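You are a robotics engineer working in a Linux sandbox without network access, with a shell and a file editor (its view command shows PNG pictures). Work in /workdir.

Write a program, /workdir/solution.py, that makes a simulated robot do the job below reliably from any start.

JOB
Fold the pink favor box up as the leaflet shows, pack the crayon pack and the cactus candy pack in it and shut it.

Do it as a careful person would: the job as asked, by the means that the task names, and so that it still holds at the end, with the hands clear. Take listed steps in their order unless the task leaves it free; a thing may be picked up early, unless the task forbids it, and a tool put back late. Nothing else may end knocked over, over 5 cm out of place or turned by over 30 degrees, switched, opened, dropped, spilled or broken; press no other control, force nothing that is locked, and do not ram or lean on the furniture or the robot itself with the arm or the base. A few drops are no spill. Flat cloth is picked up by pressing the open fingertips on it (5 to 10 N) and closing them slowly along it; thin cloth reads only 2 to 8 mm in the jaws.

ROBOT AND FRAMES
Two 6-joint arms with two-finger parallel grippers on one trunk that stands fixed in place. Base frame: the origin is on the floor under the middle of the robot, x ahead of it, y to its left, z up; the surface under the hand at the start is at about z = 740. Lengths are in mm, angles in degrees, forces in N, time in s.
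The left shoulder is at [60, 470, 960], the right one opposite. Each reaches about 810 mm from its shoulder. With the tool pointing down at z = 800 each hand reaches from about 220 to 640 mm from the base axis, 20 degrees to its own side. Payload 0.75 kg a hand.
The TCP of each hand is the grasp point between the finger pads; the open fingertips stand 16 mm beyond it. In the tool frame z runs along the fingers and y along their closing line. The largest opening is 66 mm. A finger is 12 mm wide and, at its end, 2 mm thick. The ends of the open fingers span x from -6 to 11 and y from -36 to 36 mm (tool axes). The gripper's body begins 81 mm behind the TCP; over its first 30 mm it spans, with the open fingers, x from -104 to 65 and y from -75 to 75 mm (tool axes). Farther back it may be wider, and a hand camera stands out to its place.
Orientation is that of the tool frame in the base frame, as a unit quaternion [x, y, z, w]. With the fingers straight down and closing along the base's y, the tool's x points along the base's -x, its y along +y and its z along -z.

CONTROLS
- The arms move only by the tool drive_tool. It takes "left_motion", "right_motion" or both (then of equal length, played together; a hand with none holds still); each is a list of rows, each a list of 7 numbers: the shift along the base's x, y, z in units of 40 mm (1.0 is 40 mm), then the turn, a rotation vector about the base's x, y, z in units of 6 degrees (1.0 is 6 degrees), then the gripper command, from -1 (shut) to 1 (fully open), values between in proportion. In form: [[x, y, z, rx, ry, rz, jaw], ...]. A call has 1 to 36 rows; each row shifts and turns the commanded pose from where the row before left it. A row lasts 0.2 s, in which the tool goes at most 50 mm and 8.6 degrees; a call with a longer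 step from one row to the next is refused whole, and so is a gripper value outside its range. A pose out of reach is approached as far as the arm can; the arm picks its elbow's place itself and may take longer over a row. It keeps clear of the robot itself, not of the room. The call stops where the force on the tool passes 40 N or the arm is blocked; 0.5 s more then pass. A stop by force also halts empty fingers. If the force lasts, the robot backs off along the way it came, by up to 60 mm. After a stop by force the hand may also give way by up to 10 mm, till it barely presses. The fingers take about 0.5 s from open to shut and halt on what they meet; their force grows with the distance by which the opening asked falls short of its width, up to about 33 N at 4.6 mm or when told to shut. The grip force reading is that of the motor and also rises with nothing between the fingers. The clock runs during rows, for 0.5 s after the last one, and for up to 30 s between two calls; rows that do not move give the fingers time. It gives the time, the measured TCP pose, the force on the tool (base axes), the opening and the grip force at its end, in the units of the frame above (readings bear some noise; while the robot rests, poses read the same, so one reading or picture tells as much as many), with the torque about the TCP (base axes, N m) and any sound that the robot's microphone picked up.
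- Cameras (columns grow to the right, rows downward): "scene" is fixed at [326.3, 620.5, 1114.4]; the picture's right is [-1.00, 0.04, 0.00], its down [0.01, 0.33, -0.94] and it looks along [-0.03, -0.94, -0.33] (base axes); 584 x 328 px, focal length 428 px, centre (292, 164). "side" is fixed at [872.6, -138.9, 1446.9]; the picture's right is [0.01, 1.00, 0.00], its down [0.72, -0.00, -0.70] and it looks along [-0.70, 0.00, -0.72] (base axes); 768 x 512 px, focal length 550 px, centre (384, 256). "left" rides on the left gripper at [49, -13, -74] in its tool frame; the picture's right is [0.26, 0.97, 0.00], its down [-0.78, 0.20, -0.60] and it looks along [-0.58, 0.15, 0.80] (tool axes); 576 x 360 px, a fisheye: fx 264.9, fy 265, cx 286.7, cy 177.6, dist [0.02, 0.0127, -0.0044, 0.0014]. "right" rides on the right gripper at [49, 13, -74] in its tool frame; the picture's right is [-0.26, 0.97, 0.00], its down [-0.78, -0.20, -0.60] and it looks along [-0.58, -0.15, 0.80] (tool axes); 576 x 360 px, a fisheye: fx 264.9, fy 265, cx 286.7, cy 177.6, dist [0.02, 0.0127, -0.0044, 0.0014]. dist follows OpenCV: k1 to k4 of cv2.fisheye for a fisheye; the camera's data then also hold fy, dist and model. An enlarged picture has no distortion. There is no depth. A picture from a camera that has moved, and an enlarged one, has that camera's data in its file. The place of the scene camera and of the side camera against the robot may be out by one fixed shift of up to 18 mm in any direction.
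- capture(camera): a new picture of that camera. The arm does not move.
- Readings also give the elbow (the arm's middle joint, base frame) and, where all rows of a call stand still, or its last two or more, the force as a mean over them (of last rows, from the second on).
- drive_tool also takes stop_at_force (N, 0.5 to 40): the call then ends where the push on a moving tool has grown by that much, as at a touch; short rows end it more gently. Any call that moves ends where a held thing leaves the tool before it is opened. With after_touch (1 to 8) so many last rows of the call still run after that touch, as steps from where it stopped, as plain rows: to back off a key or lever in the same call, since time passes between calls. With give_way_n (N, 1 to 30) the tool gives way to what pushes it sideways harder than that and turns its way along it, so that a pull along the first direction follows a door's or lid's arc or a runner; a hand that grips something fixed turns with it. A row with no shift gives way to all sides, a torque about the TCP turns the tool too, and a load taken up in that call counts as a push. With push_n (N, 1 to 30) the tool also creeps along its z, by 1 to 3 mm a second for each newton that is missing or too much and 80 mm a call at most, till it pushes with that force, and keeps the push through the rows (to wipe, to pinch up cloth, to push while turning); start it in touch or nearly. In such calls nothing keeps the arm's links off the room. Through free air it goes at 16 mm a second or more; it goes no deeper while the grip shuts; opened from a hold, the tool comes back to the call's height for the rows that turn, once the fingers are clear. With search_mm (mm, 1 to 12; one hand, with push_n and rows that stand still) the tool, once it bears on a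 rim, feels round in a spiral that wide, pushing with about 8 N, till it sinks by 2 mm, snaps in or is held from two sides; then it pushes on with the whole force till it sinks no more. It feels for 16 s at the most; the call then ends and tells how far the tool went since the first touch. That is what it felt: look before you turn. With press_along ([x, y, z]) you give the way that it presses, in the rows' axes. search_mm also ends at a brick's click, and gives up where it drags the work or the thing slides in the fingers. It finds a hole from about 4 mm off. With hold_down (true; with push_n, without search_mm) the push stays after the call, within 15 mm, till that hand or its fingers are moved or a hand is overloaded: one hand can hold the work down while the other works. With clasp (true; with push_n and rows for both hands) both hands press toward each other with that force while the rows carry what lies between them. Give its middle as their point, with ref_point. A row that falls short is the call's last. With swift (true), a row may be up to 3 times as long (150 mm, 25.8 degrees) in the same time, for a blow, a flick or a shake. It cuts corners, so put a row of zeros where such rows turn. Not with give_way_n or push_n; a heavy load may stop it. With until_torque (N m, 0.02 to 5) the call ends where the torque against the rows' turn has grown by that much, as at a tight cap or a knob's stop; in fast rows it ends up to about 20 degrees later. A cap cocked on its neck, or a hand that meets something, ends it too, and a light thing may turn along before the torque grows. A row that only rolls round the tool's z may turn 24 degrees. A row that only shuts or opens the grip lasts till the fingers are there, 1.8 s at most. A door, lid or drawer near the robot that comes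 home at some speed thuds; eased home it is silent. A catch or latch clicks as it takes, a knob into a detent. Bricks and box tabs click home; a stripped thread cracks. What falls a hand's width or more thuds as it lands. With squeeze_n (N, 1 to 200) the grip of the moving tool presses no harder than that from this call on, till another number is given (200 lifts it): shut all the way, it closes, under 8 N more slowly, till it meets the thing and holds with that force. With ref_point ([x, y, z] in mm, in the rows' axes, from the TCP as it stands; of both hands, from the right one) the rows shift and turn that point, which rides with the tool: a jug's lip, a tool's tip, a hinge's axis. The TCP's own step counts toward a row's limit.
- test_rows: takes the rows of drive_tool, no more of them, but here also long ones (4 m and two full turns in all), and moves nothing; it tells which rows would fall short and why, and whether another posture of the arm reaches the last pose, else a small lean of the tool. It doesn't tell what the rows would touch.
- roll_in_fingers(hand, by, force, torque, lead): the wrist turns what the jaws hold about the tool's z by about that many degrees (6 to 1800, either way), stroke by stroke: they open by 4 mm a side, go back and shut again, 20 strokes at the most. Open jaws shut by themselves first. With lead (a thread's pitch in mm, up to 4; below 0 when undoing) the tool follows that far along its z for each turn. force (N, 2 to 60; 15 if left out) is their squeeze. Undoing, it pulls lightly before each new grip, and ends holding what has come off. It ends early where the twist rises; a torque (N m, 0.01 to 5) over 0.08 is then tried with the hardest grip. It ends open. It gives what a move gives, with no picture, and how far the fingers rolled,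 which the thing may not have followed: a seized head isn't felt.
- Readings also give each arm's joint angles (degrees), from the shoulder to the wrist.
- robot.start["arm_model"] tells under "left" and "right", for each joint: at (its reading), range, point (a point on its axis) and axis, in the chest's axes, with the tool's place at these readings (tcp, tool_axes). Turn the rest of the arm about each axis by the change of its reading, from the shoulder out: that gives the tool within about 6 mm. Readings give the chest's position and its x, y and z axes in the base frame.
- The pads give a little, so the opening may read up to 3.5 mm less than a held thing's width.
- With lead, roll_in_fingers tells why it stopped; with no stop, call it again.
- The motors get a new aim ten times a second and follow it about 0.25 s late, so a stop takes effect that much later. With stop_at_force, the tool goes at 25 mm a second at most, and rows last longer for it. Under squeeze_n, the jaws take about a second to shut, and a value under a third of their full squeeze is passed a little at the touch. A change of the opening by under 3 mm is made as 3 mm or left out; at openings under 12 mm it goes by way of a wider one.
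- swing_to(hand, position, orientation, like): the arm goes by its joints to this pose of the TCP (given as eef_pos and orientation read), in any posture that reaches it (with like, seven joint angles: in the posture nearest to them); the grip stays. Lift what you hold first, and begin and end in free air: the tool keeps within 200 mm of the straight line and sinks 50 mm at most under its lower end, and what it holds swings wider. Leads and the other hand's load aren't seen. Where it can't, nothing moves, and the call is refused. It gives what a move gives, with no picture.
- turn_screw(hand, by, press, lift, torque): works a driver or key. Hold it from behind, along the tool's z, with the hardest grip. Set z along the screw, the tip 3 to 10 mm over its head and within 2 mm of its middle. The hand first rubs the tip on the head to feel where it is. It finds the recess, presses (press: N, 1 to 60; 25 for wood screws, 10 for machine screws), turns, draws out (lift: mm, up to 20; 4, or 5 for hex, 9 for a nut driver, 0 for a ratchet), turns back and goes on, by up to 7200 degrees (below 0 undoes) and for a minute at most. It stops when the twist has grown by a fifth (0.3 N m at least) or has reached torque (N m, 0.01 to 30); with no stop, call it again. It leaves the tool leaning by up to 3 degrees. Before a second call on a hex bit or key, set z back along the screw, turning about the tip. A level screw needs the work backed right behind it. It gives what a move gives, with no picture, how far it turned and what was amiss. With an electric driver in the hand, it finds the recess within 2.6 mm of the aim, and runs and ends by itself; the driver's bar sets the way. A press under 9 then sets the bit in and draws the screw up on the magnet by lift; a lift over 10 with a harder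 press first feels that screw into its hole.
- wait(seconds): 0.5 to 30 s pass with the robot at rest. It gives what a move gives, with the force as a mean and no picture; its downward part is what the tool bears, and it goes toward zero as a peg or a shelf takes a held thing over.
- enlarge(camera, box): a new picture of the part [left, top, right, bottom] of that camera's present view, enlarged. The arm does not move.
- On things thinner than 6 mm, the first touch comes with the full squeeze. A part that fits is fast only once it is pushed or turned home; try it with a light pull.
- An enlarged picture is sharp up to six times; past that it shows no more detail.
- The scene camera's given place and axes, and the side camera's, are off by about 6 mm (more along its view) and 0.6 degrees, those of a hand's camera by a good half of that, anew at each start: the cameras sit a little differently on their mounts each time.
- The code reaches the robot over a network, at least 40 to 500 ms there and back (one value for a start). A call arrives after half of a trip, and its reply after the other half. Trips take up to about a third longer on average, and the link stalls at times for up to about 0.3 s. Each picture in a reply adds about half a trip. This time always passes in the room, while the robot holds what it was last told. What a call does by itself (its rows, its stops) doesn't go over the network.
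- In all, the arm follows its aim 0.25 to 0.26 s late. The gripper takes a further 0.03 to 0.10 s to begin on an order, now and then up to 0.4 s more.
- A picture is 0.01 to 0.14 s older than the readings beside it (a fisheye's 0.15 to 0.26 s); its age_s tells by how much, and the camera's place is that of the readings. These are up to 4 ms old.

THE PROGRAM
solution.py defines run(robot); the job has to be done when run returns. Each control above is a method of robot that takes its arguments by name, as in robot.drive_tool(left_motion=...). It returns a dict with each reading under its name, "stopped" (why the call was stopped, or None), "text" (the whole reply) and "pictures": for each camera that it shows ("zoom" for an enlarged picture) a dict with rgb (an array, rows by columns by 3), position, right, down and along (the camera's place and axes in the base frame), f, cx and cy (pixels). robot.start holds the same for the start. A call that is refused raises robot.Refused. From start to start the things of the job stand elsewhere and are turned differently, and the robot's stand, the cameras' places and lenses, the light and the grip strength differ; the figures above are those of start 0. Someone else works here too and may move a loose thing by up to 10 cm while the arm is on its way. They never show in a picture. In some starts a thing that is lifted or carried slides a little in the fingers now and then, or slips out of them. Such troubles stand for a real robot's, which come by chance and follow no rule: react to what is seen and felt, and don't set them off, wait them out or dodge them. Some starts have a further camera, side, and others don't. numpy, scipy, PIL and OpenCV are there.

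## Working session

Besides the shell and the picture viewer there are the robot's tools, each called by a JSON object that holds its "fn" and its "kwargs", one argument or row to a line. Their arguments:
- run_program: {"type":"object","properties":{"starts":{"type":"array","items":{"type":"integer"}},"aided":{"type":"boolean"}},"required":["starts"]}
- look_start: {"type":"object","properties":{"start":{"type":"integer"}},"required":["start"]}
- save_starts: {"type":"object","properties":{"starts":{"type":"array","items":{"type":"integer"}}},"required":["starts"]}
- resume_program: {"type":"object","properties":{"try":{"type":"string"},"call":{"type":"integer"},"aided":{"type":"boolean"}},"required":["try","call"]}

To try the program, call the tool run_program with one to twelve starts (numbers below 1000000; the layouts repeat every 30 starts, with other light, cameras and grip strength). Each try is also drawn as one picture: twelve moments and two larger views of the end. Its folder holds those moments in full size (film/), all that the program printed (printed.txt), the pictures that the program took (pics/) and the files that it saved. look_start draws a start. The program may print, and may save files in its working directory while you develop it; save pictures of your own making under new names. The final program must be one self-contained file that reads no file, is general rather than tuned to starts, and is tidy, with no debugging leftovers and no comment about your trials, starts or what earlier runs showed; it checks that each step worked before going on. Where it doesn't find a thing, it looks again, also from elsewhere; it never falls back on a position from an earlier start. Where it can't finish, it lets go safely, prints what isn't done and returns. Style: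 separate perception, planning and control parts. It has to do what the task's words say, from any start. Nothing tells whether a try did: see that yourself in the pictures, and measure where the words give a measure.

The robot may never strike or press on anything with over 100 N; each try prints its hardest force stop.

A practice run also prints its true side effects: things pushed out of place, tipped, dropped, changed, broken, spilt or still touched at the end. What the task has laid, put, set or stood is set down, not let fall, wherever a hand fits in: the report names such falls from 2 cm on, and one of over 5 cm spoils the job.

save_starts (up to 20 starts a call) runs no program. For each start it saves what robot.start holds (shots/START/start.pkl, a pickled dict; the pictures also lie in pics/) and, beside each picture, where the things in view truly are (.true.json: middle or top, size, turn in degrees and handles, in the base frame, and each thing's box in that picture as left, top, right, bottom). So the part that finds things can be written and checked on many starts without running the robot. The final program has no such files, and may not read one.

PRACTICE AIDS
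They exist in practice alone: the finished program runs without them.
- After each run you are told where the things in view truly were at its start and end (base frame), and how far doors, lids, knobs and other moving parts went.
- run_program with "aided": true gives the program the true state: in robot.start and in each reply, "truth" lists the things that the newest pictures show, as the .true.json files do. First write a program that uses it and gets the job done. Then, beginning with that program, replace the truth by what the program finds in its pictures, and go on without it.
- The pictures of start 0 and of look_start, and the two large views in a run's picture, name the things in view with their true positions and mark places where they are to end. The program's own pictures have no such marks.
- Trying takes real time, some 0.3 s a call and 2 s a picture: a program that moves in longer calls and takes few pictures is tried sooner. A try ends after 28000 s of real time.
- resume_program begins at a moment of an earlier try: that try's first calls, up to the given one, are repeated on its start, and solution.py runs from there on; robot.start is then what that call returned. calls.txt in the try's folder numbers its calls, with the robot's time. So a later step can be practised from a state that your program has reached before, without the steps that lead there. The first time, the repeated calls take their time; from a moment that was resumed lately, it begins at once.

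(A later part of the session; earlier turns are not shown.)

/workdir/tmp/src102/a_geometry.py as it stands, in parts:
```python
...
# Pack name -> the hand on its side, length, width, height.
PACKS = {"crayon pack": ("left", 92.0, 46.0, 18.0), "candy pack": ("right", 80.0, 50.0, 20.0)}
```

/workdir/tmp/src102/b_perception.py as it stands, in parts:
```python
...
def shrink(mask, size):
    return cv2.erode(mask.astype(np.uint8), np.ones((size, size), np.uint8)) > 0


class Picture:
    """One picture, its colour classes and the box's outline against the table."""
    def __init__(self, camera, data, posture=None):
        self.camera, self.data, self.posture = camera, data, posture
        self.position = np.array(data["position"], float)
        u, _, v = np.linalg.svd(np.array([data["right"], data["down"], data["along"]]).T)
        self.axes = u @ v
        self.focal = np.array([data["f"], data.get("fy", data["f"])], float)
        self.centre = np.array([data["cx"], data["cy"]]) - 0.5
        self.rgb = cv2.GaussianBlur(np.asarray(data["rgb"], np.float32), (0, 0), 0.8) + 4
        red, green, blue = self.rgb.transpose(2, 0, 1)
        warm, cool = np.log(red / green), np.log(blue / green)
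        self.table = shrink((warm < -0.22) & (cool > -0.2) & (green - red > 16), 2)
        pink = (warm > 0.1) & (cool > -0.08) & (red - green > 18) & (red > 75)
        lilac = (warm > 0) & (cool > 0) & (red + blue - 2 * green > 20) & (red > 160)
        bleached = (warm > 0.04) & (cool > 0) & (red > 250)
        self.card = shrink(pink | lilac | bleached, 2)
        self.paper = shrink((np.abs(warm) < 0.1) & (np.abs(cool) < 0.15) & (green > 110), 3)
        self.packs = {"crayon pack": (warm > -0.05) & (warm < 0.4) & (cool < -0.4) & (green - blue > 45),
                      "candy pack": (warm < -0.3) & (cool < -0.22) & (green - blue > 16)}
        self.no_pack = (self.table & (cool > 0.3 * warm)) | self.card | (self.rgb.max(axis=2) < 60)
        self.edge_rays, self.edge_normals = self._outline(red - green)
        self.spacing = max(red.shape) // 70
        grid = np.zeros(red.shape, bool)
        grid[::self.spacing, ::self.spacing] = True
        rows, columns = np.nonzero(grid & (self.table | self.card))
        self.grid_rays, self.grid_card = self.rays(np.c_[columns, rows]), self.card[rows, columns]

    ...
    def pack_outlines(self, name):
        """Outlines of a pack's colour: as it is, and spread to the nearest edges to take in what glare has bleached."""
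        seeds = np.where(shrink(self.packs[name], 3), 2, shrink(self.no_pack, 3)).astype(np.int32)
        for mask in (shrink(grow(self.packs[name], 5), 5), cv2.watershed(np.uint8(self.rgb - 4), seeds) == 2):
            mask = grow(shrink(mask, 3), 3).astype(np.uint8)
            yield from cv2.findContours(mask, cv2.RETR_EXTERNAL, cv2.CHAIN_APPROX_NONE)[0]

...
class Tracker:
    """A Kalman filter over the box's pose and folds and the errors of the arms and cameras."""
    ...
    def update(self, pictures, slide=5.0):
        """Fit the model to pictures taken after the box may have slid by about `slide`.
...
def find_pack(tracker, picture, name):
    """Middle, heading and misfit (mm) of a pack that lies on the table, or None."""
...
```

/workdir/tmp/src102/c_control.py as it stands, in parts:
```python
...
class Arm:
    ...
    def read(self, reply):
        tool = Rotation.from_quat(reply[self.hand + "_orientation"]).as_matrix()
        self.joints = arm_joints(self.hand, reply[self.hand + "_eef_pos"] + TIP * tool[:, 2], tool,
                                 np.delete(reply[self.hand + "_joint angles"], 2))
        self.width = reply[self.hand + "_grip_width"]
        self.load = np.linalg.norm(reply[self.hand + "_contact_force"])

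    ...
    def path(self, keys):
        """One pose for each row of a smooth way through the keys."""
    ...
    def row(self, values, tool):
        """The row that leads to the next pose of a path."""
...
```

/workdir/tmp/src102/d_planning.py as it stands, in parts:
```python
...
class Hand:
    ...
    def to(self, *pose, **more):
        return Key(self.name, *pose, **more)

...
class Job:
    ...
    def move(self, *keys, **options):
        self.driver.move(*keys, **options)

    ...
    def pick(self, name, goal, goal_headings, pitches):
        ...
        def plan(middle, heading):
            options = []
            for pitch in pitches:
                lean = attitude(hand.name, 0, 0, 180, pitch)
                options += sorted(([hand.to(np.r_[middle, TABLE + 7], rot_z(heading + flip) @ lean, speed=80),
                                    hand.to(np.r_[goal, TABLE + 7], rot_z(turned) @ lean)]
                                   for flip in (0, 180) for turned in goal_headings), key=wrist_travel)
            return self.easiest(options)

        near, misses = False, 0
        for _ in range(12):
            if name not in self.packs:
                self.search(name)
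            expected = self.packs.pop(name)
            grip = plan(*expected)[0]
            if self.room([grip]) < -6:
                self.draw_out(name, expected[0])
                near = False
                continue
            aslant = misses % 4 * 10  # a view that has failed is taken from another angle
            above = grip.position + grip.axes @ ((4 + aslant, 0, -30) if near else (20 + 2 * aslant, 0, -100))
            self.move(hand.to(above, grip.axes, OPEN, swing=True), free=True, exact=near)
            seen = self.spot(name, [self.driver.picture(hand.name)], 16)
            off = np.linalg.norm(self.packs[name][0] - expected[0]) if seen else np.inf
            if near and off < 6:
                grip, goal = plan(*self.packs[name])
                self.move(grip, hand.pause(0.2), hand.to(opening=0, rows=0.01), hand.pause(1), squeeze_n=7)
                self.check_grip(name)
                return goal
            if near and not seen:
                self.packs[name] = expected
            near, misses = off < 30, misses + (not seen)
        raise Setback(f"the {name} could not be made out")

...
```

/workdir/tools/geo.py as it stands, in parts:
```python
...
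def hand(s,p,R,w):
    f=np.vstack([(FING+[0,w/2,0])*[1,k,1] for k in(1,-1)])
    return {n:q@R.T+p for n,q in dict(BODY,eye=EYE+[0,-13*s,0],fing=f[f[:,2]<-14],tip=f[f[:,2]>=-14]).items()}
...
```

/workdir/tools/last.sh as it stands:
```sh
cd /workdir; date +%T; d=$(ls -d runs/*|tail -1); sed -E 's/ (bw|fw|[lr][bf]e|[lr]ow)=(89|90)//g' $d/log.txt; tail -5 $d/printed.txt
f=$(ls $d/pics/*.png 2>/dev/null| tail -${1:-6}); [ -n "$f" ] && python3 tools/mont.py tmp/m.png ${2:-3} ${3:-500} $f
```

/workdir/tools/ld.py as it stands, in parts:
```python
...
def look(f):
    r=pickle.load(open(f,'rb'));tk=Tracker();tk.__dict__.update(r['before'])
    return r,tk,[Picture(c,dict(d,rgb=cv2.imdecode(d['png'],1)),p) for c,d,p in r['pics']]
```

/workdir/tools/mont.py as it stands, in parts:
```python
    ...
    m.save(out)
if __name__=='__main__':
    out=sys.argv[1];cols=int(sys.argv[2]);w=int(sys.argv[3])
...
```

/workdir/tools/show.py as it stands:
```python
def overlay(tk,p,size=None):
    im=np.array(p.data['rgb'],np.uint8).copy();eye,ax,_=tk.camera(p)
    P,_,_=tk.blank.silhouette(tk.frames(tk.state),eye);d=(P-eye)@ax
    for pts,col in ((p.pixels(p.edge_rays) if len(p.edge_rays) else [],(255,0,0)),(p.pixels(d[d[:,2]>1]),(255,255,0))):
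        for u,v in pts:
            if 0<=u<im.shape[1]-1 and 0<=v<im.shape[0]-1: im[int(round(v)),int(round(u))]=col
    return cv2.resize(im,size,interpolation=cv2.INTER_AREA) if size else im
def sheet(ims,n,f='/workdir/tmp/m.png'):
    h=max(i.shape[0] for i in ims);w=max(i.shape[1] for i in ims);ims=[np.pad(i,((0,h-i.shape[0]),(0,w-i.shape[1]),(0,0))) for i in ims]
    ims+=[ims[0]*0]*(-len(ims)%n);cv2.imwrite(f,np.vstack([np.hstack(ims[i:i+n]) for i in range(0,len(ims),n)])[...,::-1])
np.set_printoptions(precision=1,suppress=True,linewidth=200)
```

View /workdir/tmp/c3604.png

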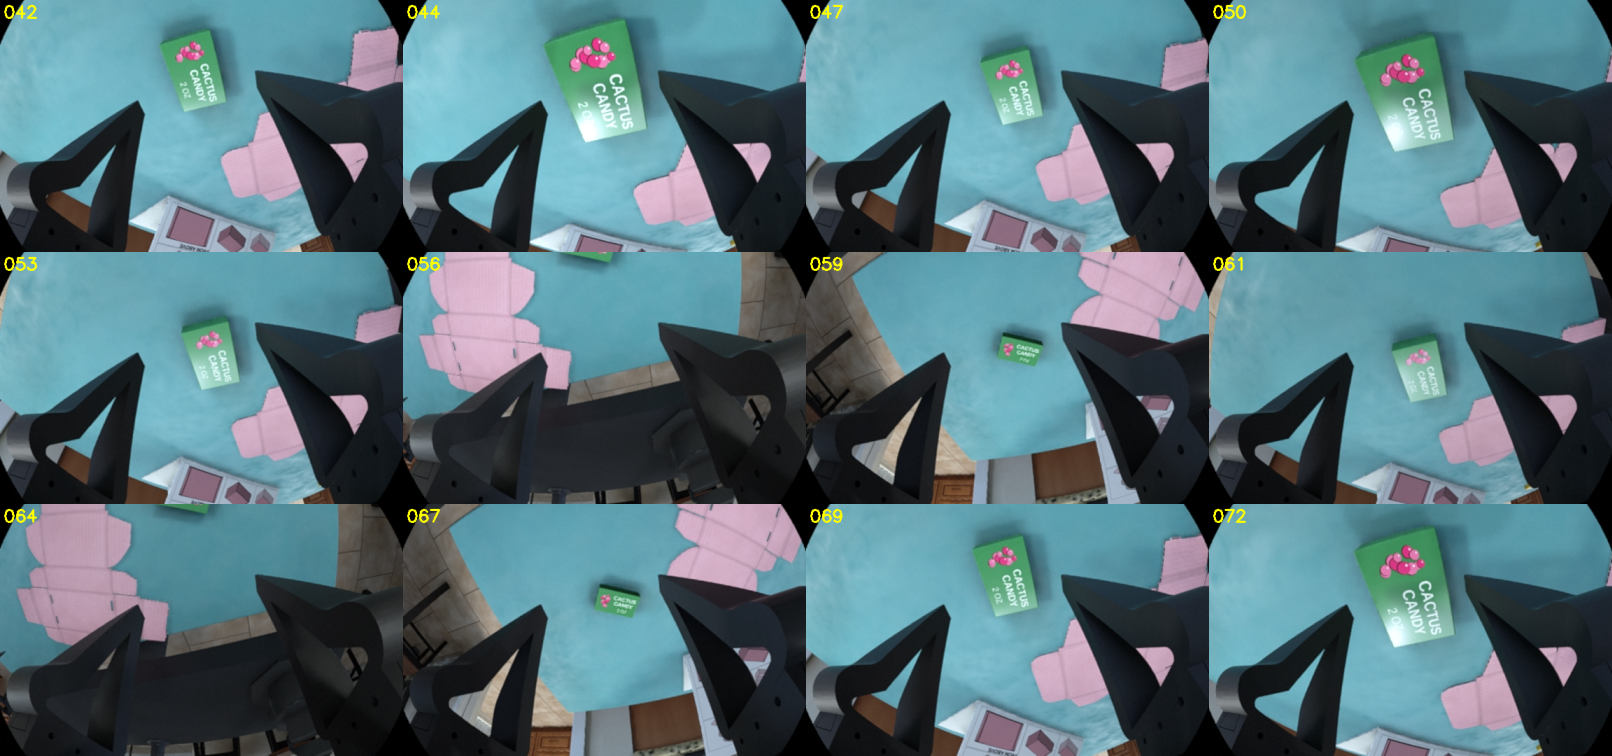

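```bash
cd /workdir && cat tools/ld.py; ls tmp/*.py | tr '\n' ' '; cat > tmp/g1.py <<'E'
import sys,json,glob
sys.path.insert(0,'tools')
import cv2,numpy as np
ns={}
exec(''.join(open(f).read() for f in sorted(glob.glob('src/*.py'))),ns)
globals().update(ns)
def load(f):
    d=json.load(open(f[:-4]+'.json'));d['rgb']=cv2.imread(f)[:,:,::-1].copy();return Picture('scene',d)
tk=Tracker()
ims=[]
for n in (42,44,47,50,53,61):
    p=load(f'runs/103_start3604/pics/{n:03d}_right.png')
    print(n,find_pack(tk,p,'candy pack'))
    name='candy pack'
    im=np.uint8(p.data['rgb'])[:,:,::-1].copy()
    a=im.copy();a[shrink(p.packs[name],3)]=(0,255,0);a[shrink(p.no_pack,3)]=(255,0,0)
    for c in p.pack_outlines(name): cv2.drawContours(im,[c],-1,(0,0,255),1)
    ims.append(np.vstack([cv2.resize(x[0:240,170:400],None,fx=1.15,fy=1.15) for x in (im,a)]))
    if n==44:
        for y in range(60,215,10): print(y,p.rgb[y,285].round(),end=' ')
        print()
cv2.imwrite('tmp/g1.png',np.hstack(ims))
E
python3 tmp/g1.py
```

```text
import os,glob,pickle,sys,time
os.environ['OMP_NUM_THREADS']='1'
exec(compile(''.join(open(f).read() for f in sorted(glob.glob('/workdir/src/*.py'))),'sol','exec'));exec(open('/workdir/tools/show.py').read())
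def look(f):
    r=pickle.load(open(f,'rb'));tk=Tracker();tk.__dict__.update(r['before'])
    return r,tk,[Picture(c,dict(d,rgb=cv2.imdecode(d['png'],1)),p) for c,d,p in r['pics']]
tmp/a.py tmp/cal.py tmp/cal2.py tmp/d1.py tmp/e1.py tmp/e2.py tmp/e3.py tmp/e4.py tmp/e5.py tmp/e6.py tmp/e67.py tmp/e68.py tmp/e69.py tmp/e70.py tmp/fault1.py tmp/fault3.py tmp/fault4.py tmp/fr.py tmp/j5.py tmp/lt.py tmp/m96.py tmp/mont.py tmp/p1.py tmp/p2.py tmp/p3.py tmp/p4.py tmp/press.py tmp/q1.py tmp/q2.py tmp/q3.py tmp/q4.py tmp/reach.py tmp/rect.py tmp/solution073.py tmp/solution074.py tmp/solution077.py tmp/solution083.py tmp/solution090.py tmp/solution103.py tmp/stiff.py tmp/strip.py tmp/stuck.py tmp/t1.py tmp/t2.py tmp/t28.py tmp/t3.py tmp/t4.py tmp/wl.py 42 (array([ 482.70635986, -334.18960571]), 59.281455993652344, 4.072746276855469)
44 (array([ 473.61810303, -345.32147217]), 60.187538146972656, 28.680767059326172)
60 [177. 120. 138.] 70 [251. 138. 198.] 80 [223. 144. 181.] 90 [253. 140. 200.] 100 [ 83. 164. 111.] 110 [ 80. 161. 112.] 120 [174. 216. 203.] 130 [151. 200. 181.] 140 [148. 187. 178.] 150 [223. 249. 246.] 160 [235. 255. 253.] 170 [200. 246. 238.] 180 [206. 253. 248.] 190 [212. 257. 253.] 200 [117. 179. 189.] 210 [128. 193. 209.] 
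47 (array([ 483.34759521, -334.159729  ]), 59.85762023925781, 3.9029693603515625)
50 (array([ 472.12661743, -347.79498291]), 149.75064849853516, 34.15614318847656)
53 None
61 None
```

View /workdir/tmp/g1.png

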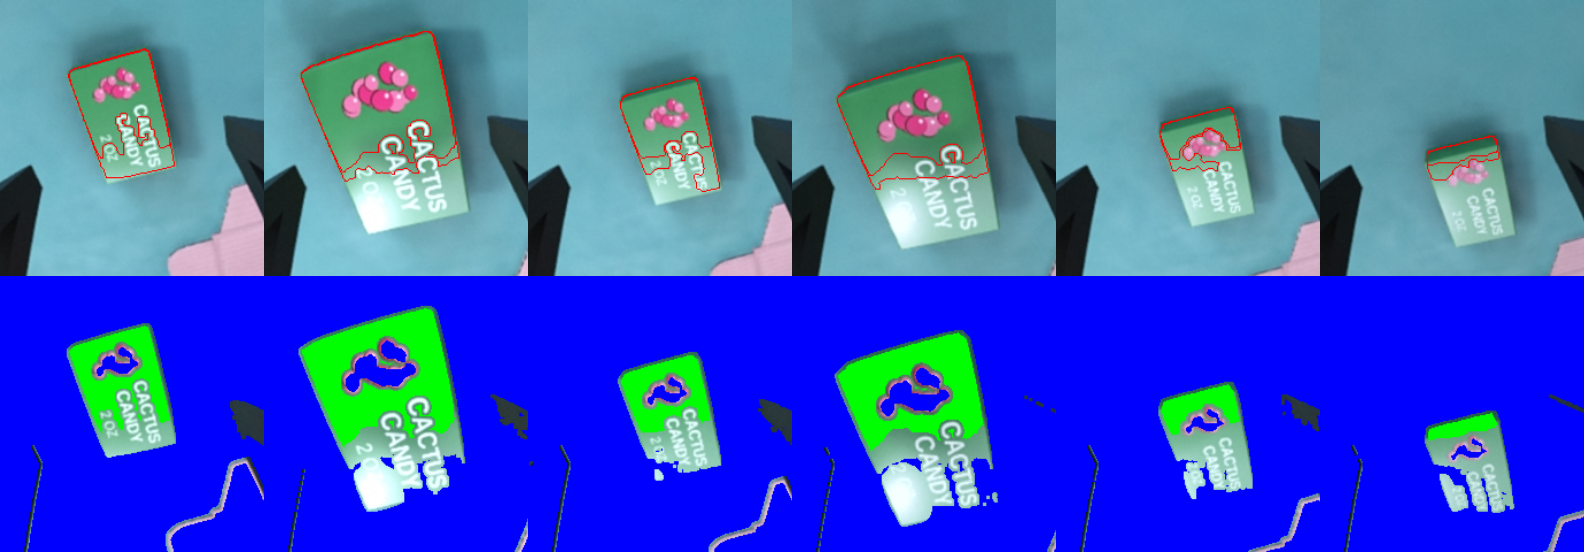

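```bash
cd /workdir && ls shots | wc -l; ls shots/$(ls shots | head -1) shots/$(ls shots | head -1)/pics; for d in runs/*; do n=$(ls $d/pics 2>/dev/null | wc -l); [ $n -gt 0 ] && echo -n "$d:$n "; done; echo; head -c 600 runs/103_start3604/calls.txt; echo; sed -n 40,46p runs/103_start3604/calls.txt | cut -c1-250; cat runs/103_start3604/pics/044_right.json | tr -d ' \n'; nproc
```

```text
100
shots/0:
pics
start.pkl

shots/0/pics:
000_left.json
000_left.png
000_left.true.json
000_right.json
000_right.png
000_right.true.json
000_scene.json
000_scene.png
000_scene.true.json
000_side.json
000_side.png
000_side.true.json
runs/002_start0:1 runs/036_start19:1 runs/102_start2405:20 runs/103_start3600:384 runs/103_start3601:364 runs/103_start3602:382 runs/103_start3603:370 runs/103_start3604:254 runs/103_start3605:364 runs/103_start3606:384 runs/103_start3607:358 runs/103_start3608:472 runs/103_start3609:364 runs/103_start3615:376 runs/103_start3624:394 
1 0.3 s capture
2 0.8 s capture
3 4.7 s drive_tool
4 5.0 s capture
5 5.6 s capture
6 6.2 s enlarge
7 10.7 s drive_tool
8 11.1 s capture
9 11.7 s capture
10 12.2 s enlarge
11 17.2 s drive_tool
12 17.6 s capture
13 18.2 s capture
14 18.8 s enlarge
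15 23.4 s drive_tool
16 23.8 s capture
17 24.4 s capture
18 24.9 s enlarge
19 29.8 s drive_tool
20 30.1 s capture
21 30.7 s capture
22 31.2 s enlarge
23 35.6 s drive_tool
24 35.9 s capture
25 38.0 s drive_tool
26 39.5 s drive_tool
27 39.8 s capture
28 45.1 s drive_tool
29 48.0 s drive_tool
30 50.7 s drive_tool
31 54.5 s drive_tool
32 59.5 s drive_tool

40 69.1 s capture
41 71.3 s drive_tool
42 71.7 s capture
43 76.8 s drive_tool
44 77.2 s capture
45 84.0 s drive_tool
46 84.4 s capture
{"position":[437.2,-373.8,865.7],"right":[-0.7023,0.7119,-0.0036],"down":[0.5511,0.5468,0.6303],"along":[0.4506,0.4406,-0.7763],"f":264.9,"cx":286.7,"cy":177.6,"fy":265.0,"dist":[0.02,0.0127,-0.0044,0.0014],"model":"fisheye","age_s":0.197}2
```

```bash
cd /workdir && cat > tmp/g2.py <<'E'
import sys,json,glob,os,pickle
os.environ['OMP_NUM_THREADS']='1'
import cv2,numpy as np
exec(''.join(open(f).read() for f in sorted(glob.glob('src/*.py'))))
def load(f):
    d=json.load(open(f[:-4]+'.json'));d['rgb']=cv2.imread(f)[:,:,::-1].copy();return Picture('scene',d)
views=[]
for run in sorted(glob.glob('runs/10[3-9]_*')):
    fs=sorted(glob.glob(run+'/pics/*.png'));names=[os.path.basename(f)[4:-4] for f in fs]
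    for i,f in enumerate(fs):
        if i<8 or names[i]=='zoom': continue
        if names[i]=='left' and names[i+1:i+3]==['right','zoom']: continue
        if names[i]=='right' and names[i+1:i+2]==['zoom']: continue
        views.append((f,'crayon pack' if names[i]=='left' else 'candy pack'))
tk=Tracker()
def variants(p):
    red,green,blue=p.rgb.transpose(2,0,1);warm,cool=np.log(red/green),np.log(blue/green)
    rest=p.card|(p.rgb.max(axis=2)<60)
    mc,mw=np.median(cool[p.table]),np.median(warm[p.table])
    yield p.table&(cool>0.3*warm)|rest
    for d in (0.08,0.06,0.04): yield p.table&(cool>mc-d)|rest
    yield p.table&(cool>mc-0.06)&(cool>0.3*warm)|rest
    yield p.table&(cool>0.3*warm)&(warm<0.75*mw)|rest
if __name__=='__main__':
  R=[]
  for f,name in views:
    p=load(f);row=[]
    for v in variants(p):
        p.no_pack=v;r=find_pack(tk,p,name);row.append(99 if r is None else r[2])
    R.append(row)
    cool=np.log(p.rgb[...,2]/p.rgb[...,1])[p.table];warm=np.log(p.rgb[...,0]/p.rgb[...,1])[p.table]
    if (max(row)-min(row)>2 or min(row)>12) and not('3604' in f and int(f.split('/')[-1][:3])>75): print(f[14:].replace('/pics/',' '),name[:5],np.round(row).astype(int),'cool',np.percentile(cool,[5,50,95]).round(2),'warm',np.percentile(warm,[5,50,95]).round(2))
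  R=np.array(R);print(len(R),(R<16).sum(0),(R<8).sum(0))
E
python3 tmp/g2.py
```

```text
3604 042_right.png candy [4 2 2 2 2 3] cool [0.06 0.08 0.11] warm [-0.55 -0.45 -0.36]
3604 044_right.png candy [29  1  1  1  1  1] cool [0.06 0.08 0.12] warm [-0.56 -0.44 -0.35]
3604 047_right.png candy [4 0 1 1 1 2] cool [0.06 0.08 0.11] warm [-0.55 -0.44 -0.35]
3604 050_right.png candy [34  1  1  1  1  1] cool [0.06 0.08 0.12] warm [-0.56 -0.44 -0.36]
3604 053_right.png candy [99  0  0  0  0  1] cool [0.06 0.08 0.11] warm [-0.55 -0.45 -0.35]
3604 056_right.png candy [99 99 99 99 99 99] cool [0.08 0.09 0.1 ] warm [-0.57 -0.52 -0.43]
3604 059_right.png candy [6 3 3 3 3 6] cool [0.07 0.09 0.1 ] warm [-0.53 -0.48 -0.39]
3604 061_right.png candy [99  2  2  2  2  1] cool [0.06 0.08 0.11] warm [-0.56 -0.45 -0.35]
3604 064_right.png candy [99 99 99 99 99 99] cool [0.08 0.09 0.1 ] warm [-0.58 -0.53 -0.44]
3604 069_right.png candy [10  0  0  0  0  3] cool [0.06 0.08 0.11] warm [-0.55 -0.45 -0.36]
3604 072_right.png candy [31  0  0  1  0  2] cool [0.06 0.08 0.12] warm [-0.56 -0.44 -0.35]
3604 074_right.png candy [4 0 1 1 1 2] cool [0.06 0.08 0.11] warm [-0.55 -0.45 -0.35]
3605 033_left.png crayo [18 18 18 18 18 18] cool [0.03 0.04 0.05] warm [-0.52 -0.44 -0.34]
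181 [126 164 164 164 164 164] [122 161 161 161 161 161]
```

```bash
cd /workdir && cat > tmp/g3.py <<'E'
import sys,json,glob,os,pickle,random
exec(open('tools/ld.py').read())
def variants(p):
    red,green,blue=p.rgb.transpose(2,0,1);warm,cool=np.log(red/green),np.log(blue/green)
    rest=p.card|(p.rgb.max(axis=2)<60)
    mc=np.median(cool[p.table]) if p.table.any() else 0
    yield p.table&(cool>0.3*warm)|rest
    for d in (0.08,0.06,0.04): yield p.table&(cool>mc-d)|rest
fs=[f for f in glob.glob('runs/0[6-9]*/look0[0-2]*.pkl')]
random.seed(1);random.shuffle(fs);fs=fs[:260]
R=[]
for f in fs:
    try: r,tk,pics=look(f)
    except Exception as e: continue
    if r['n']<10: continue
    for p in pics:
        if p.posture is None: continue
        for name,tn in (('crayon pack','crayon pack'),('candy pack','cactus candy pack')):
            if tn not in r['T']: continue
            row=[]
            for v in variants(p):
                p.no_pack=v;q=find_pack(tk,p,name)
                row.append((99,99) if q is None else (q[2],np.linalg.norm(q[0]-r['T'][tn]['centre'][:2])))
            R.append(row)
R=np.array(R);print(R.shape)
for tol in (16,30):
    ok=R[:,:,0]<tol;print(tol,ok.sum(0),'err>10',(ok&(R[:,:,1]>10)).sum(0),'err>25',(ok&(R[:,:,1]>25)).sum(0),'median',[np.median(R[ok[:,i],i,1]).round(2) for i in range(4)])
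E
time python3 tmp/g3.py
```

```text
(676, 4, 2)
16 [171 175 177 177] err>10 [49 52 52 52] err>25 [7 7 7 6] median [np.float64(6.81), np.float64(7.02), np.float64(6.81), np.float64(7.0)]
30 [259 265 265 266] err>10 [121 129 129 130] err>25 [25 27 25 26] median [np.float64(9.35), np.float64(9.47), np.float64(9.47), np.float64(9.5)]
real	0m37.999s
user	0m37.388s
sys	0m1.379s
```

```bash
cd /workdir && python3 - <<'E'
p='src/b_perception.py';s=open(p).read()
old="""        self.no_pack = (self.table & (cool > 0.3 * warm)) | self.card | (self.rgb.max(axis=2) < 60)
"""
new="""        table_tint = np.median(cool[self.table]) if self.table.any() else 0  # green in glare is only a little off it
        self.no_pack = (self.table & (cool > table_tint - 0.06)) | self.card | (self.rgb.max(axis=2) < 60)
"""
assert old in s;open(p,'w').write(s.replace(old,new))
p='src/d_planning.py';s=open(p).read()
for old,new in (("        near, misses = False, 0\n","        near, dazzled, misses = False, False, 0\n"),
("""            if near and off < 6:
                grip, goal = plan(*self.packs[name])
""","""            if (near or dazzled) and off < 6:
                grip, goal = plan(*self.packs[name])
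                if dazzled:
                    self.move(hand.to(grip.position - 30 * grip.axes[:, 2], grip.axes), exact=True)
"""),
("""            if near and not seen:
                self.packs[name] = expected
""","""            dazzled = near and not seen  # two views from higher up then have to agree instead
            if dazzled:
                self.packs[name] = expected
""")):
    assert old in s;s=s.replace(old,new)
open(p,'w').write(s)
E
cat > tmp/g4.py <<'E'
import sys,glob,os,cv2,numpy as np
sys.path.insert(0,'tmp')
from g2 import views
for run in sorted(set(f.split('/')[1] for f,_ in views)):
    print(run,[os.path.basename(f)[:5] for f,_ in views if run in f][:40] if '3604' not in run else '')
E
python3 tmp/g4.py; python3 - <<'E'
import cv2,glob,numpy as np,os
fs=sorted(glob.glob('/workdir/runs/103_start3615/pics/*_right.png'))[-18:]
ims=[]
for f in fs:
    im=cv2.imread(f);cv2.putText(im,os.path.basename(f)[:3],(5,25),0,0.8,(0,255,255),2);ims.append(cv2.resize(im,None,fx=.45,fy=.45,interpolation=cv2.INTER_AREA))
fs=sorted(glob.glob('/workdir/runs/103_start3615/pics/*_right.png'))[-30:-18]
pre=[]
for f in fs:
    im=cv2.imread(f);cv2.putText(im,os.path.basename(f)[:3],(5,25),0,0.8,(0,255,255),2);pre.append(cv2.resize(im,None,fx=.45,fy=.45,interpolation=cv2.INTER_AREA))
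ims=pre+ims
cv2.imwrite('/workdir/tmp/c3615.png',np.vstack([np.hstack(ims[i:i+6]) for i in range(0,len(ims),6)]))
E
```

```text
103_start3600 ['028_l', '032_l', '307_l', '310_l', '326_r', '328_r']
103_start3601 ['029_l', '033_l', '042_r', '045_r', '320_l', '323_l', '339_r', '342_r']
103_start3602 ['028_l', '031_l', '040_r', '043_r', '334_l', '337_l', '353_r', '355_r']
103_start3603 ['030_l', '033_l', '043_r', '046_r', '328_l', '330_l', '346_r', '349_r']
103_start3604 
103_start3605 ['030_l', '033_l', '036_l', '038_l', '040_l', '049_r', '052_r', '323_l', '325_l', '341_r', '343_r']
103_start3606 ['030_l', '033_l', '310_l', '312_l', '328_r', '330_r']
103_start3607 ['028_l', '032_l', '041_r', '044_r', '313_l', '315_l', '331_r', '333_r']
103_start3608 ['028_l', '031_l', '041_r', '043_r', '422_l', '426_l', '440_r', '442_r']
103_start3609 ['029_l', '032_l', '050_l', '053_l', '319_l', '321_l', '336_r', '339_r']
103_start3615 ['029_l', '033_l', '042_r', '045_r', '337_l', '339_l', '354_r', '356_r']
103_start3624 ['029_l', '033_l', '042_r', '044_r', '330_l', '332_l', '348_r', '351_r']
```

View /workdir/tmp/c3615.png

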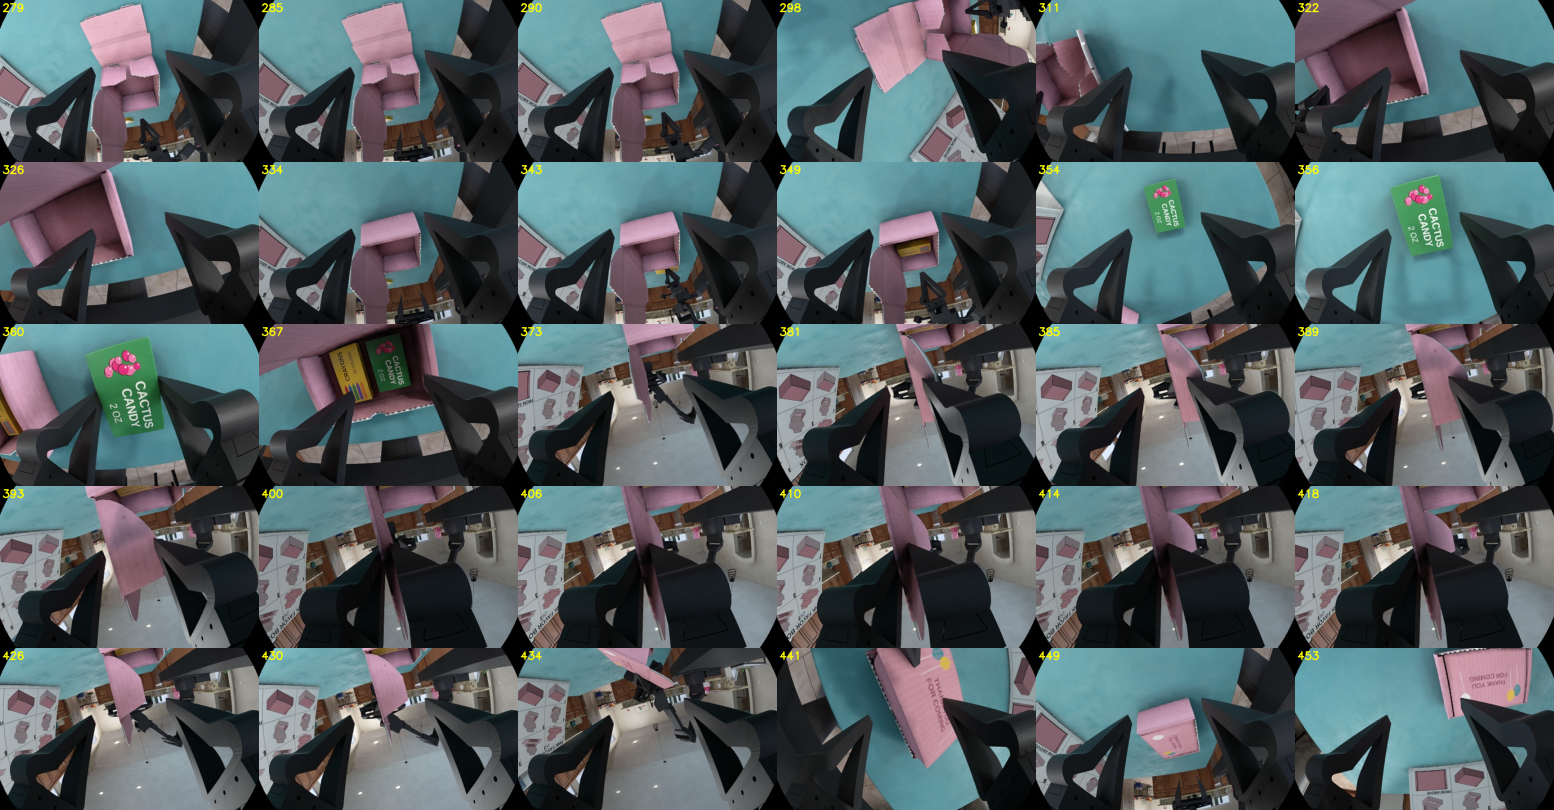

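```bash
cd /workdir && python3 - <<'E'
import cv2,glob,numpy as np,os
fs=[f for f in sorted(glob.glob('/workdir/runs/103_start3608/pics/*_zoom.png')) if 50<int(os.path.basename(f)[:3])<425]
print(len(fs))
ims=[]
for f in fs:
    im=cv2.imread(f);h,w=im.shape[:2];im=cv2.resize(im[h//8:h-h//8,w//8:w-w//8],(200,140),interpolation=cv2.INTER_AREA);cv2.putText(im,os.path.basename(f)[:3],(3,14),0,0.5,(0,255,255),1);ims.append(im)
while len(ims)%9: ims.append(ims[0]*0)
cv2.imwrite('/workdir/tmp/c3608.png',np.vstack([np.hstack(ims[i:i+9]) for i in range(0,len(ims),9)]))
E
```

```text
44
```

View /workdir/tmp/c3608.png

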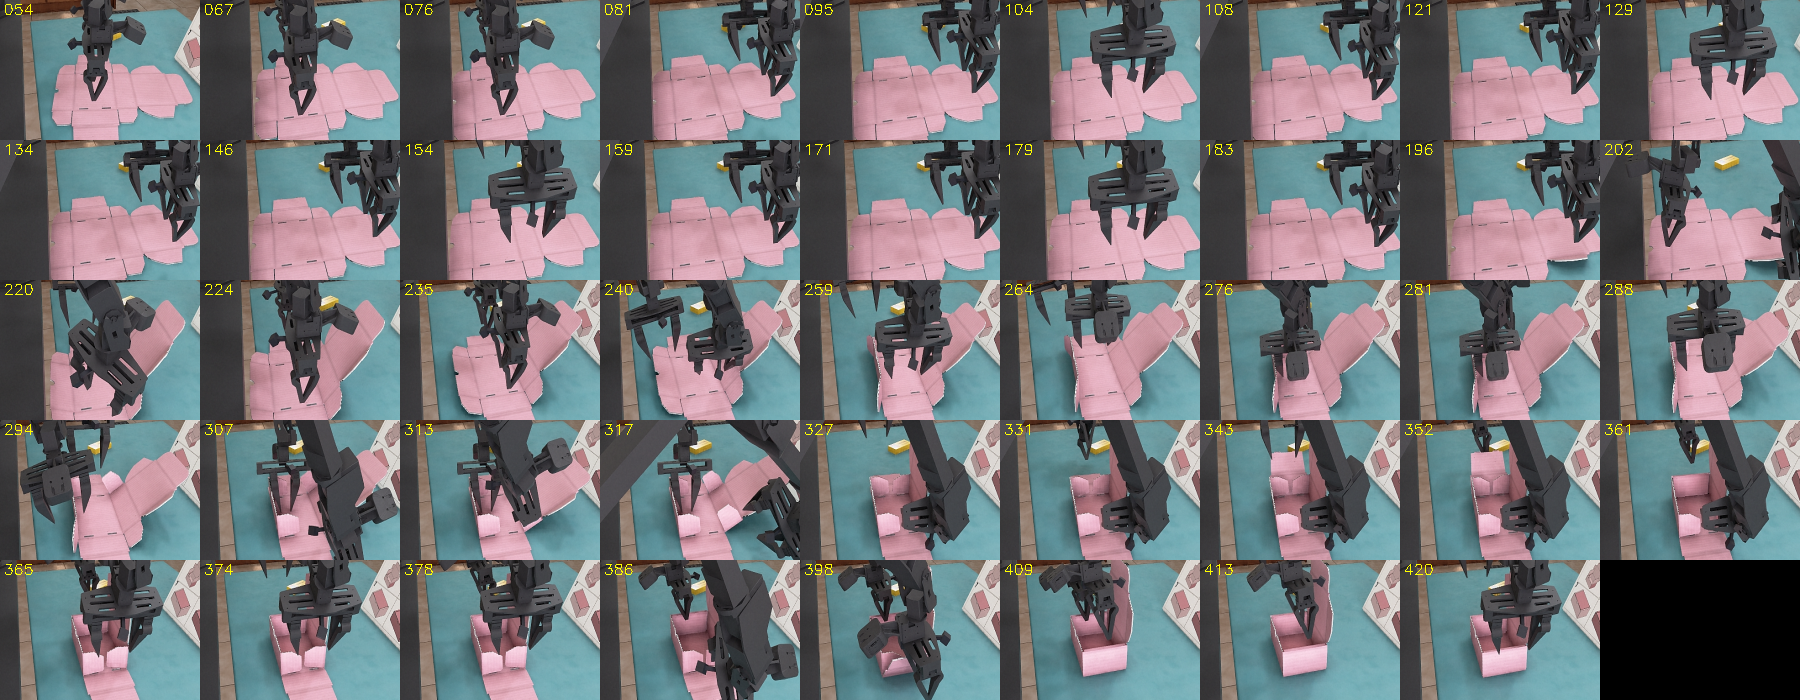

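```bash
cd /workdir; sed -n '/def short_of_stand/,/def fold_ears/p' src/d_planning.py; cp src/b_perception.py tmp/b_new.py; sed -i 's/(cool > table_tint - 0.06)/(cool > 0.3 * warm)/' src/b_perception.py; python3 tools/build.py dev 3 4; cp tmp/b_new.py src/b_perception.py; grep -c "0.3 \* warm" solution.py; grep -h "pry_wing" runs/0[6-9]*/printed.txt runs/10*/printed.txt 2>/dev/null | sort | uniq -c; grep -l "== 3 pry_wing" runs/0[6-9]*/log.txt | wc -l
```

```text
    def short_of_stand(self, x):
        """This x for the flat blank, or a lesser one at which its flap stays clear of the leaflet's stand."""
        ahead = np.sort(self.stand[np.abs(self.stand[:, 1]) < 90, 0])
        foot = ahead[10:].min(initial=np.inf)  # the nearest few points may be noise
        return np.clip(foot - 276, 285, x)

    def straighten(self):
        self.slide(np.array([self.short_of_stand(316), 5, 0]))

    def slide(self, goal, slack=1.0):
        """Press on both side walls and draw the blank to a place (x, y, yaw)."""
        def way(hand):
            start, options = self.tracker.place(), []
            rows = max(np.abs((goal - start) / (60, 60, 30)).max(), 0.5)
            for u, out, back in product((0, 35, 82), (6, 14, 22, 30), (0, 10, 20)):
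                options.append([hand.to((x, y, TABLE) + rot_z(yaw) @ (u, 115 * hand.side, 0),
                                        attitude(hand.name, out, back, -hand.side * yaw), rows=rows)
                                for x, y, yaw in np.linspace(start, goal, 7)])
            return self.easiest(options)

        def above(height, opening, **more):
            return [hand.to(key.position + height * UP, key.axes, opening, **more)
                    for hand in self.both for key in way(hand)[:1]]

        for attempt in range(6):
            if np.abs((goal - self.tracker.place()) / (7, 15, 4)).max() < slack + attempt / 10:
                return
            if attempt == 0:
                self.approach(lambda: above(60, OPEN, swing=True))
            self.move(*above(20, 0), *above(12, 0), free=True)
            self.driver.press(SIDE, 12)
            keys = way(self.left) + way(self.right)
            for key in keys:
                key.position[2] = self.hands[key.hand].arm.aim()[0][2]
            strain = np.array([hand.arm.miss() for hand in self.both])
            self.move(*keys)
            lags = np.clip(strain - [hand.arm.miss() for hand in self.both], -12, 12)
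            self.move(*[hand.to(hand.arm.aim()[0] + (lag[0], lags[:, 1].mean(), 0), speed=50)
                        for hand, lag in zip(self.both, lags)])
            self.move(*[key for hand in self.both for key in hand.lift_off(58)], free=True)
            self.tracker.expect_place(*goal)
            self.look()
        raise Setback("the blank does not follow the fingers")

    def pry_wing(self):
        """Draw the right wing's edge against a fingertip that stands on the table, and raise it with that finger."""
        left, right = self.both
        u, edge, span = 178, 122.6, 46
        if self.fold("right wing") > 7:
            return
        self.approach(lambda: [right.finger((u, edge + 6, 45), (10,), OPEN, INWARD, 150, swing=True),
                               left.at((u, 60, 45), (35, 0, 90), OPEN, swing=True)])
        self.move(right.finger((u, edge + 6, 10), (10,), OPEN, INWARD, 120), left.at((u, 60, 12)), exact=True)
        self.driver.press(["right"], 10, 0)
        self.driver.press(["left"], 14)
        sunk = right.arm.miss()[2]
        self.move(left.by((0, -18, 0), 30), right.pause(0.6), right.by((0, -6, sunk), rows=1, force=0))
        self.move(*[right.by((0, -6 - span * (1 - cos(a)), sunk + 1.3 * span * sin(a)), 25) for a in range(0, 46, 5)])
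        self.move(right.by((0, 35, 5), 60), right.by((-10, 55, 40)),
                  left.pause(0.2), left.push(0), left.by((0, 0, 50)), free=True)
        self.look({"right wing": 14})
        if self.fold("right wing") < 7:
            raise Setback("the wing lies flat")

    def crease_walls(self):
        """Lift the lid twice: with the front wall held down, then with the floor held down."""
        left, right = self.both
        holding = (0, 0, 180, 15)
        if self.creased():
            return
        if self.tracker.place()[0] < self.table_edge + 80:  # the front wall needs the table under it
            self.slide(np.array([self.short_of_stand(min(self.table_edge + 95, self.WORKPLACE[0])), 0, 0]))
        self.move(left.at((-40, 20, 70), (10, 0, 135), OPEN, swing=True),
                  right.finger((172, 160, 60), (56,), OPEN, INWARD, 150, swing=True), free=True)
        self.approach(lambda: [left.at((-69, -30, 40), holding),
                               right.finger((172, 140, 25), (56,), OPEN, INWARD, 100)])
        self.move(left.at((-69, -30, 12)), right.finger((172, 132, 5), (56,), OPEN, INWARD, 60), exact=True)
        self.driver.press(["left"], 19)
        self.move(*[right.finger(place, (56,), OPEN, INWARD, 40) for place in ((172, 90, 5), (170, 62, 10))])
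        self.move(*[right.astride(angle, 222, 60, back, speed=90, hinge=-FLOOR_U)
                    for angle, back in ((10, 0.1), (25, 0.2), (40, 0.3), (55, 0.35))], right.pause(1))
        self.move(*[right.astride(angle, 222, 60, back, speed=110, hinge=-FLOOR_U)
                    for angle, back in ((40, 0.3), (25, 0.2), (10, 0.15))])
        u = max(-32, 272 - self.tracker.place()[0])
        self.move(left.push(0), left.by((0, 0, 45)), left.at((u, 10, 55), (20, 0, 110), 40),
                  left.at((u, 10, 15), (25, 0, 90)), free=True)
        self.driver.press(["left"], 20)
        self.move(*[right.astride(*pose, speed=70) for pose in
                    ((45, 95, 58, 0.35), (70, 75, 55, 0.4), (85, 55, 50, 0.4), (80 - 0.7 * u, 47, 50, 0.4))],
                  right.pause(1))
        self.move(right.astride(70, 55, 62, 0.35, 0.4, 80), right.astride(38, 65, 64, 0.35, 0.42, 80))
        self.move(left.push(0), left.by((0, 0, 50)), left.at((-20, 130, 70), opening=OPEN),
                  right.astride(38, 70, 160, 0.35, 0.42, 100), right.at((0, 170, 80), (25, 0, 40)), free=True)
        self.look({"front": 8, "back": 38, "lid": 0}, slide=10)
        if not self.creased():
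            raise Setback("the walls are not creased")

    def creased(self):
        return self.fold("front") > 10 and self.fold("back") > 26

    # ---- walls and ears

    def fold_front(self):
        """Hook the front wall far over the floor and keep it there, so that it springs back to upright."""
        left, right = self.both
        lean = (0, -10, -90)

        def edge(angle):
            place = outer_face("front", 54.2, -26, {"front": angle}) + (14, 0, -12)
            return left.finger(place, lean, OPEN, BACKWARD, 30)

        def face(angle, opening, speed=50):
            return left.finger(outer_face("front", 44, -26, {"front": angle}),
                               (min(25, 0.6 * (angle - 50)), -10, -90), opening, BACKWARD, speed)

        self.slide(self.WORKPLACE)
        self.move(left.finger((-100, 60, 70), lean, OPEN, BACKWARD, 150, swing=True),
                  right.at((20, 80, 70), (37, 0, 90), OPEN, swing=True), free=True)
        self.approach(lambda: [left.finger((-117, 26, 40), lean, OPEN, BACKWARD, 150), right.at((28, 60, 40))])
        self.move(left.finger((-115, 26, 6), lean, OPEN, BACKWARD, 100), right.at((28, 44, 12), opening=36), exact=True)
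        self.driver.press(["right"], 18)
        self.move(*map(edge, (19, 25, 30, 40, 50)))
        self.move(*[face(*step) for step in ((73, 60), (88, 50), (105, 40), (125, 35), (136, 30))], face(150, 30, 20))
        for angle in (156, 160, 163, 166):
            if left.arm.pose()[0][2] > TABLE + 27 and max(left.arm.load, right.arm.load) < 30:
                self.move(face(angle, 30, 15))
        self.move(left.pause(5))
        self.move(*[face(angle, 45, speed) for angle, speed in ((150, 70), (120, 70), (95, 40), (70, 30))],
                  left.finger((-75, 56, 80), (25, -10, -90), 45, BACKWARD, 100))
        self.move(left.at((-60, 128, 95), opening=OPEN),
                  right.push(0), right.at((25, 75, 70)), right.at((-10, 150, 90), (25, 0, 90), OPEN), free=True)
        self.look({"front": 87, "left front ear": -12, "right front ear": -12})
        if self.fold("front") < 81:
            raise Setback("the front wall does not stand")

    def hold_floor(self, hand):
        """Press the floor down, with a finger that keeps the front wall from tipping inward."""
        self.move(hand.at((-19, 30, 65), opening=26), hand.at((-22, 12, 10)), free=True)
        self.driver.press([hand.name], 20)

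    def reach_in(self, hand):
        """Come to rest above the floor, clear of the walls, and look."""
        self.approach(lambda: [hand.aside(self.HOLDING), hand.at((-25, 42, 115), self.HOLDING)])

    def fold_ears(self, hand, helper):
1
      3 3 pry_wing the wing lies flat
77
```

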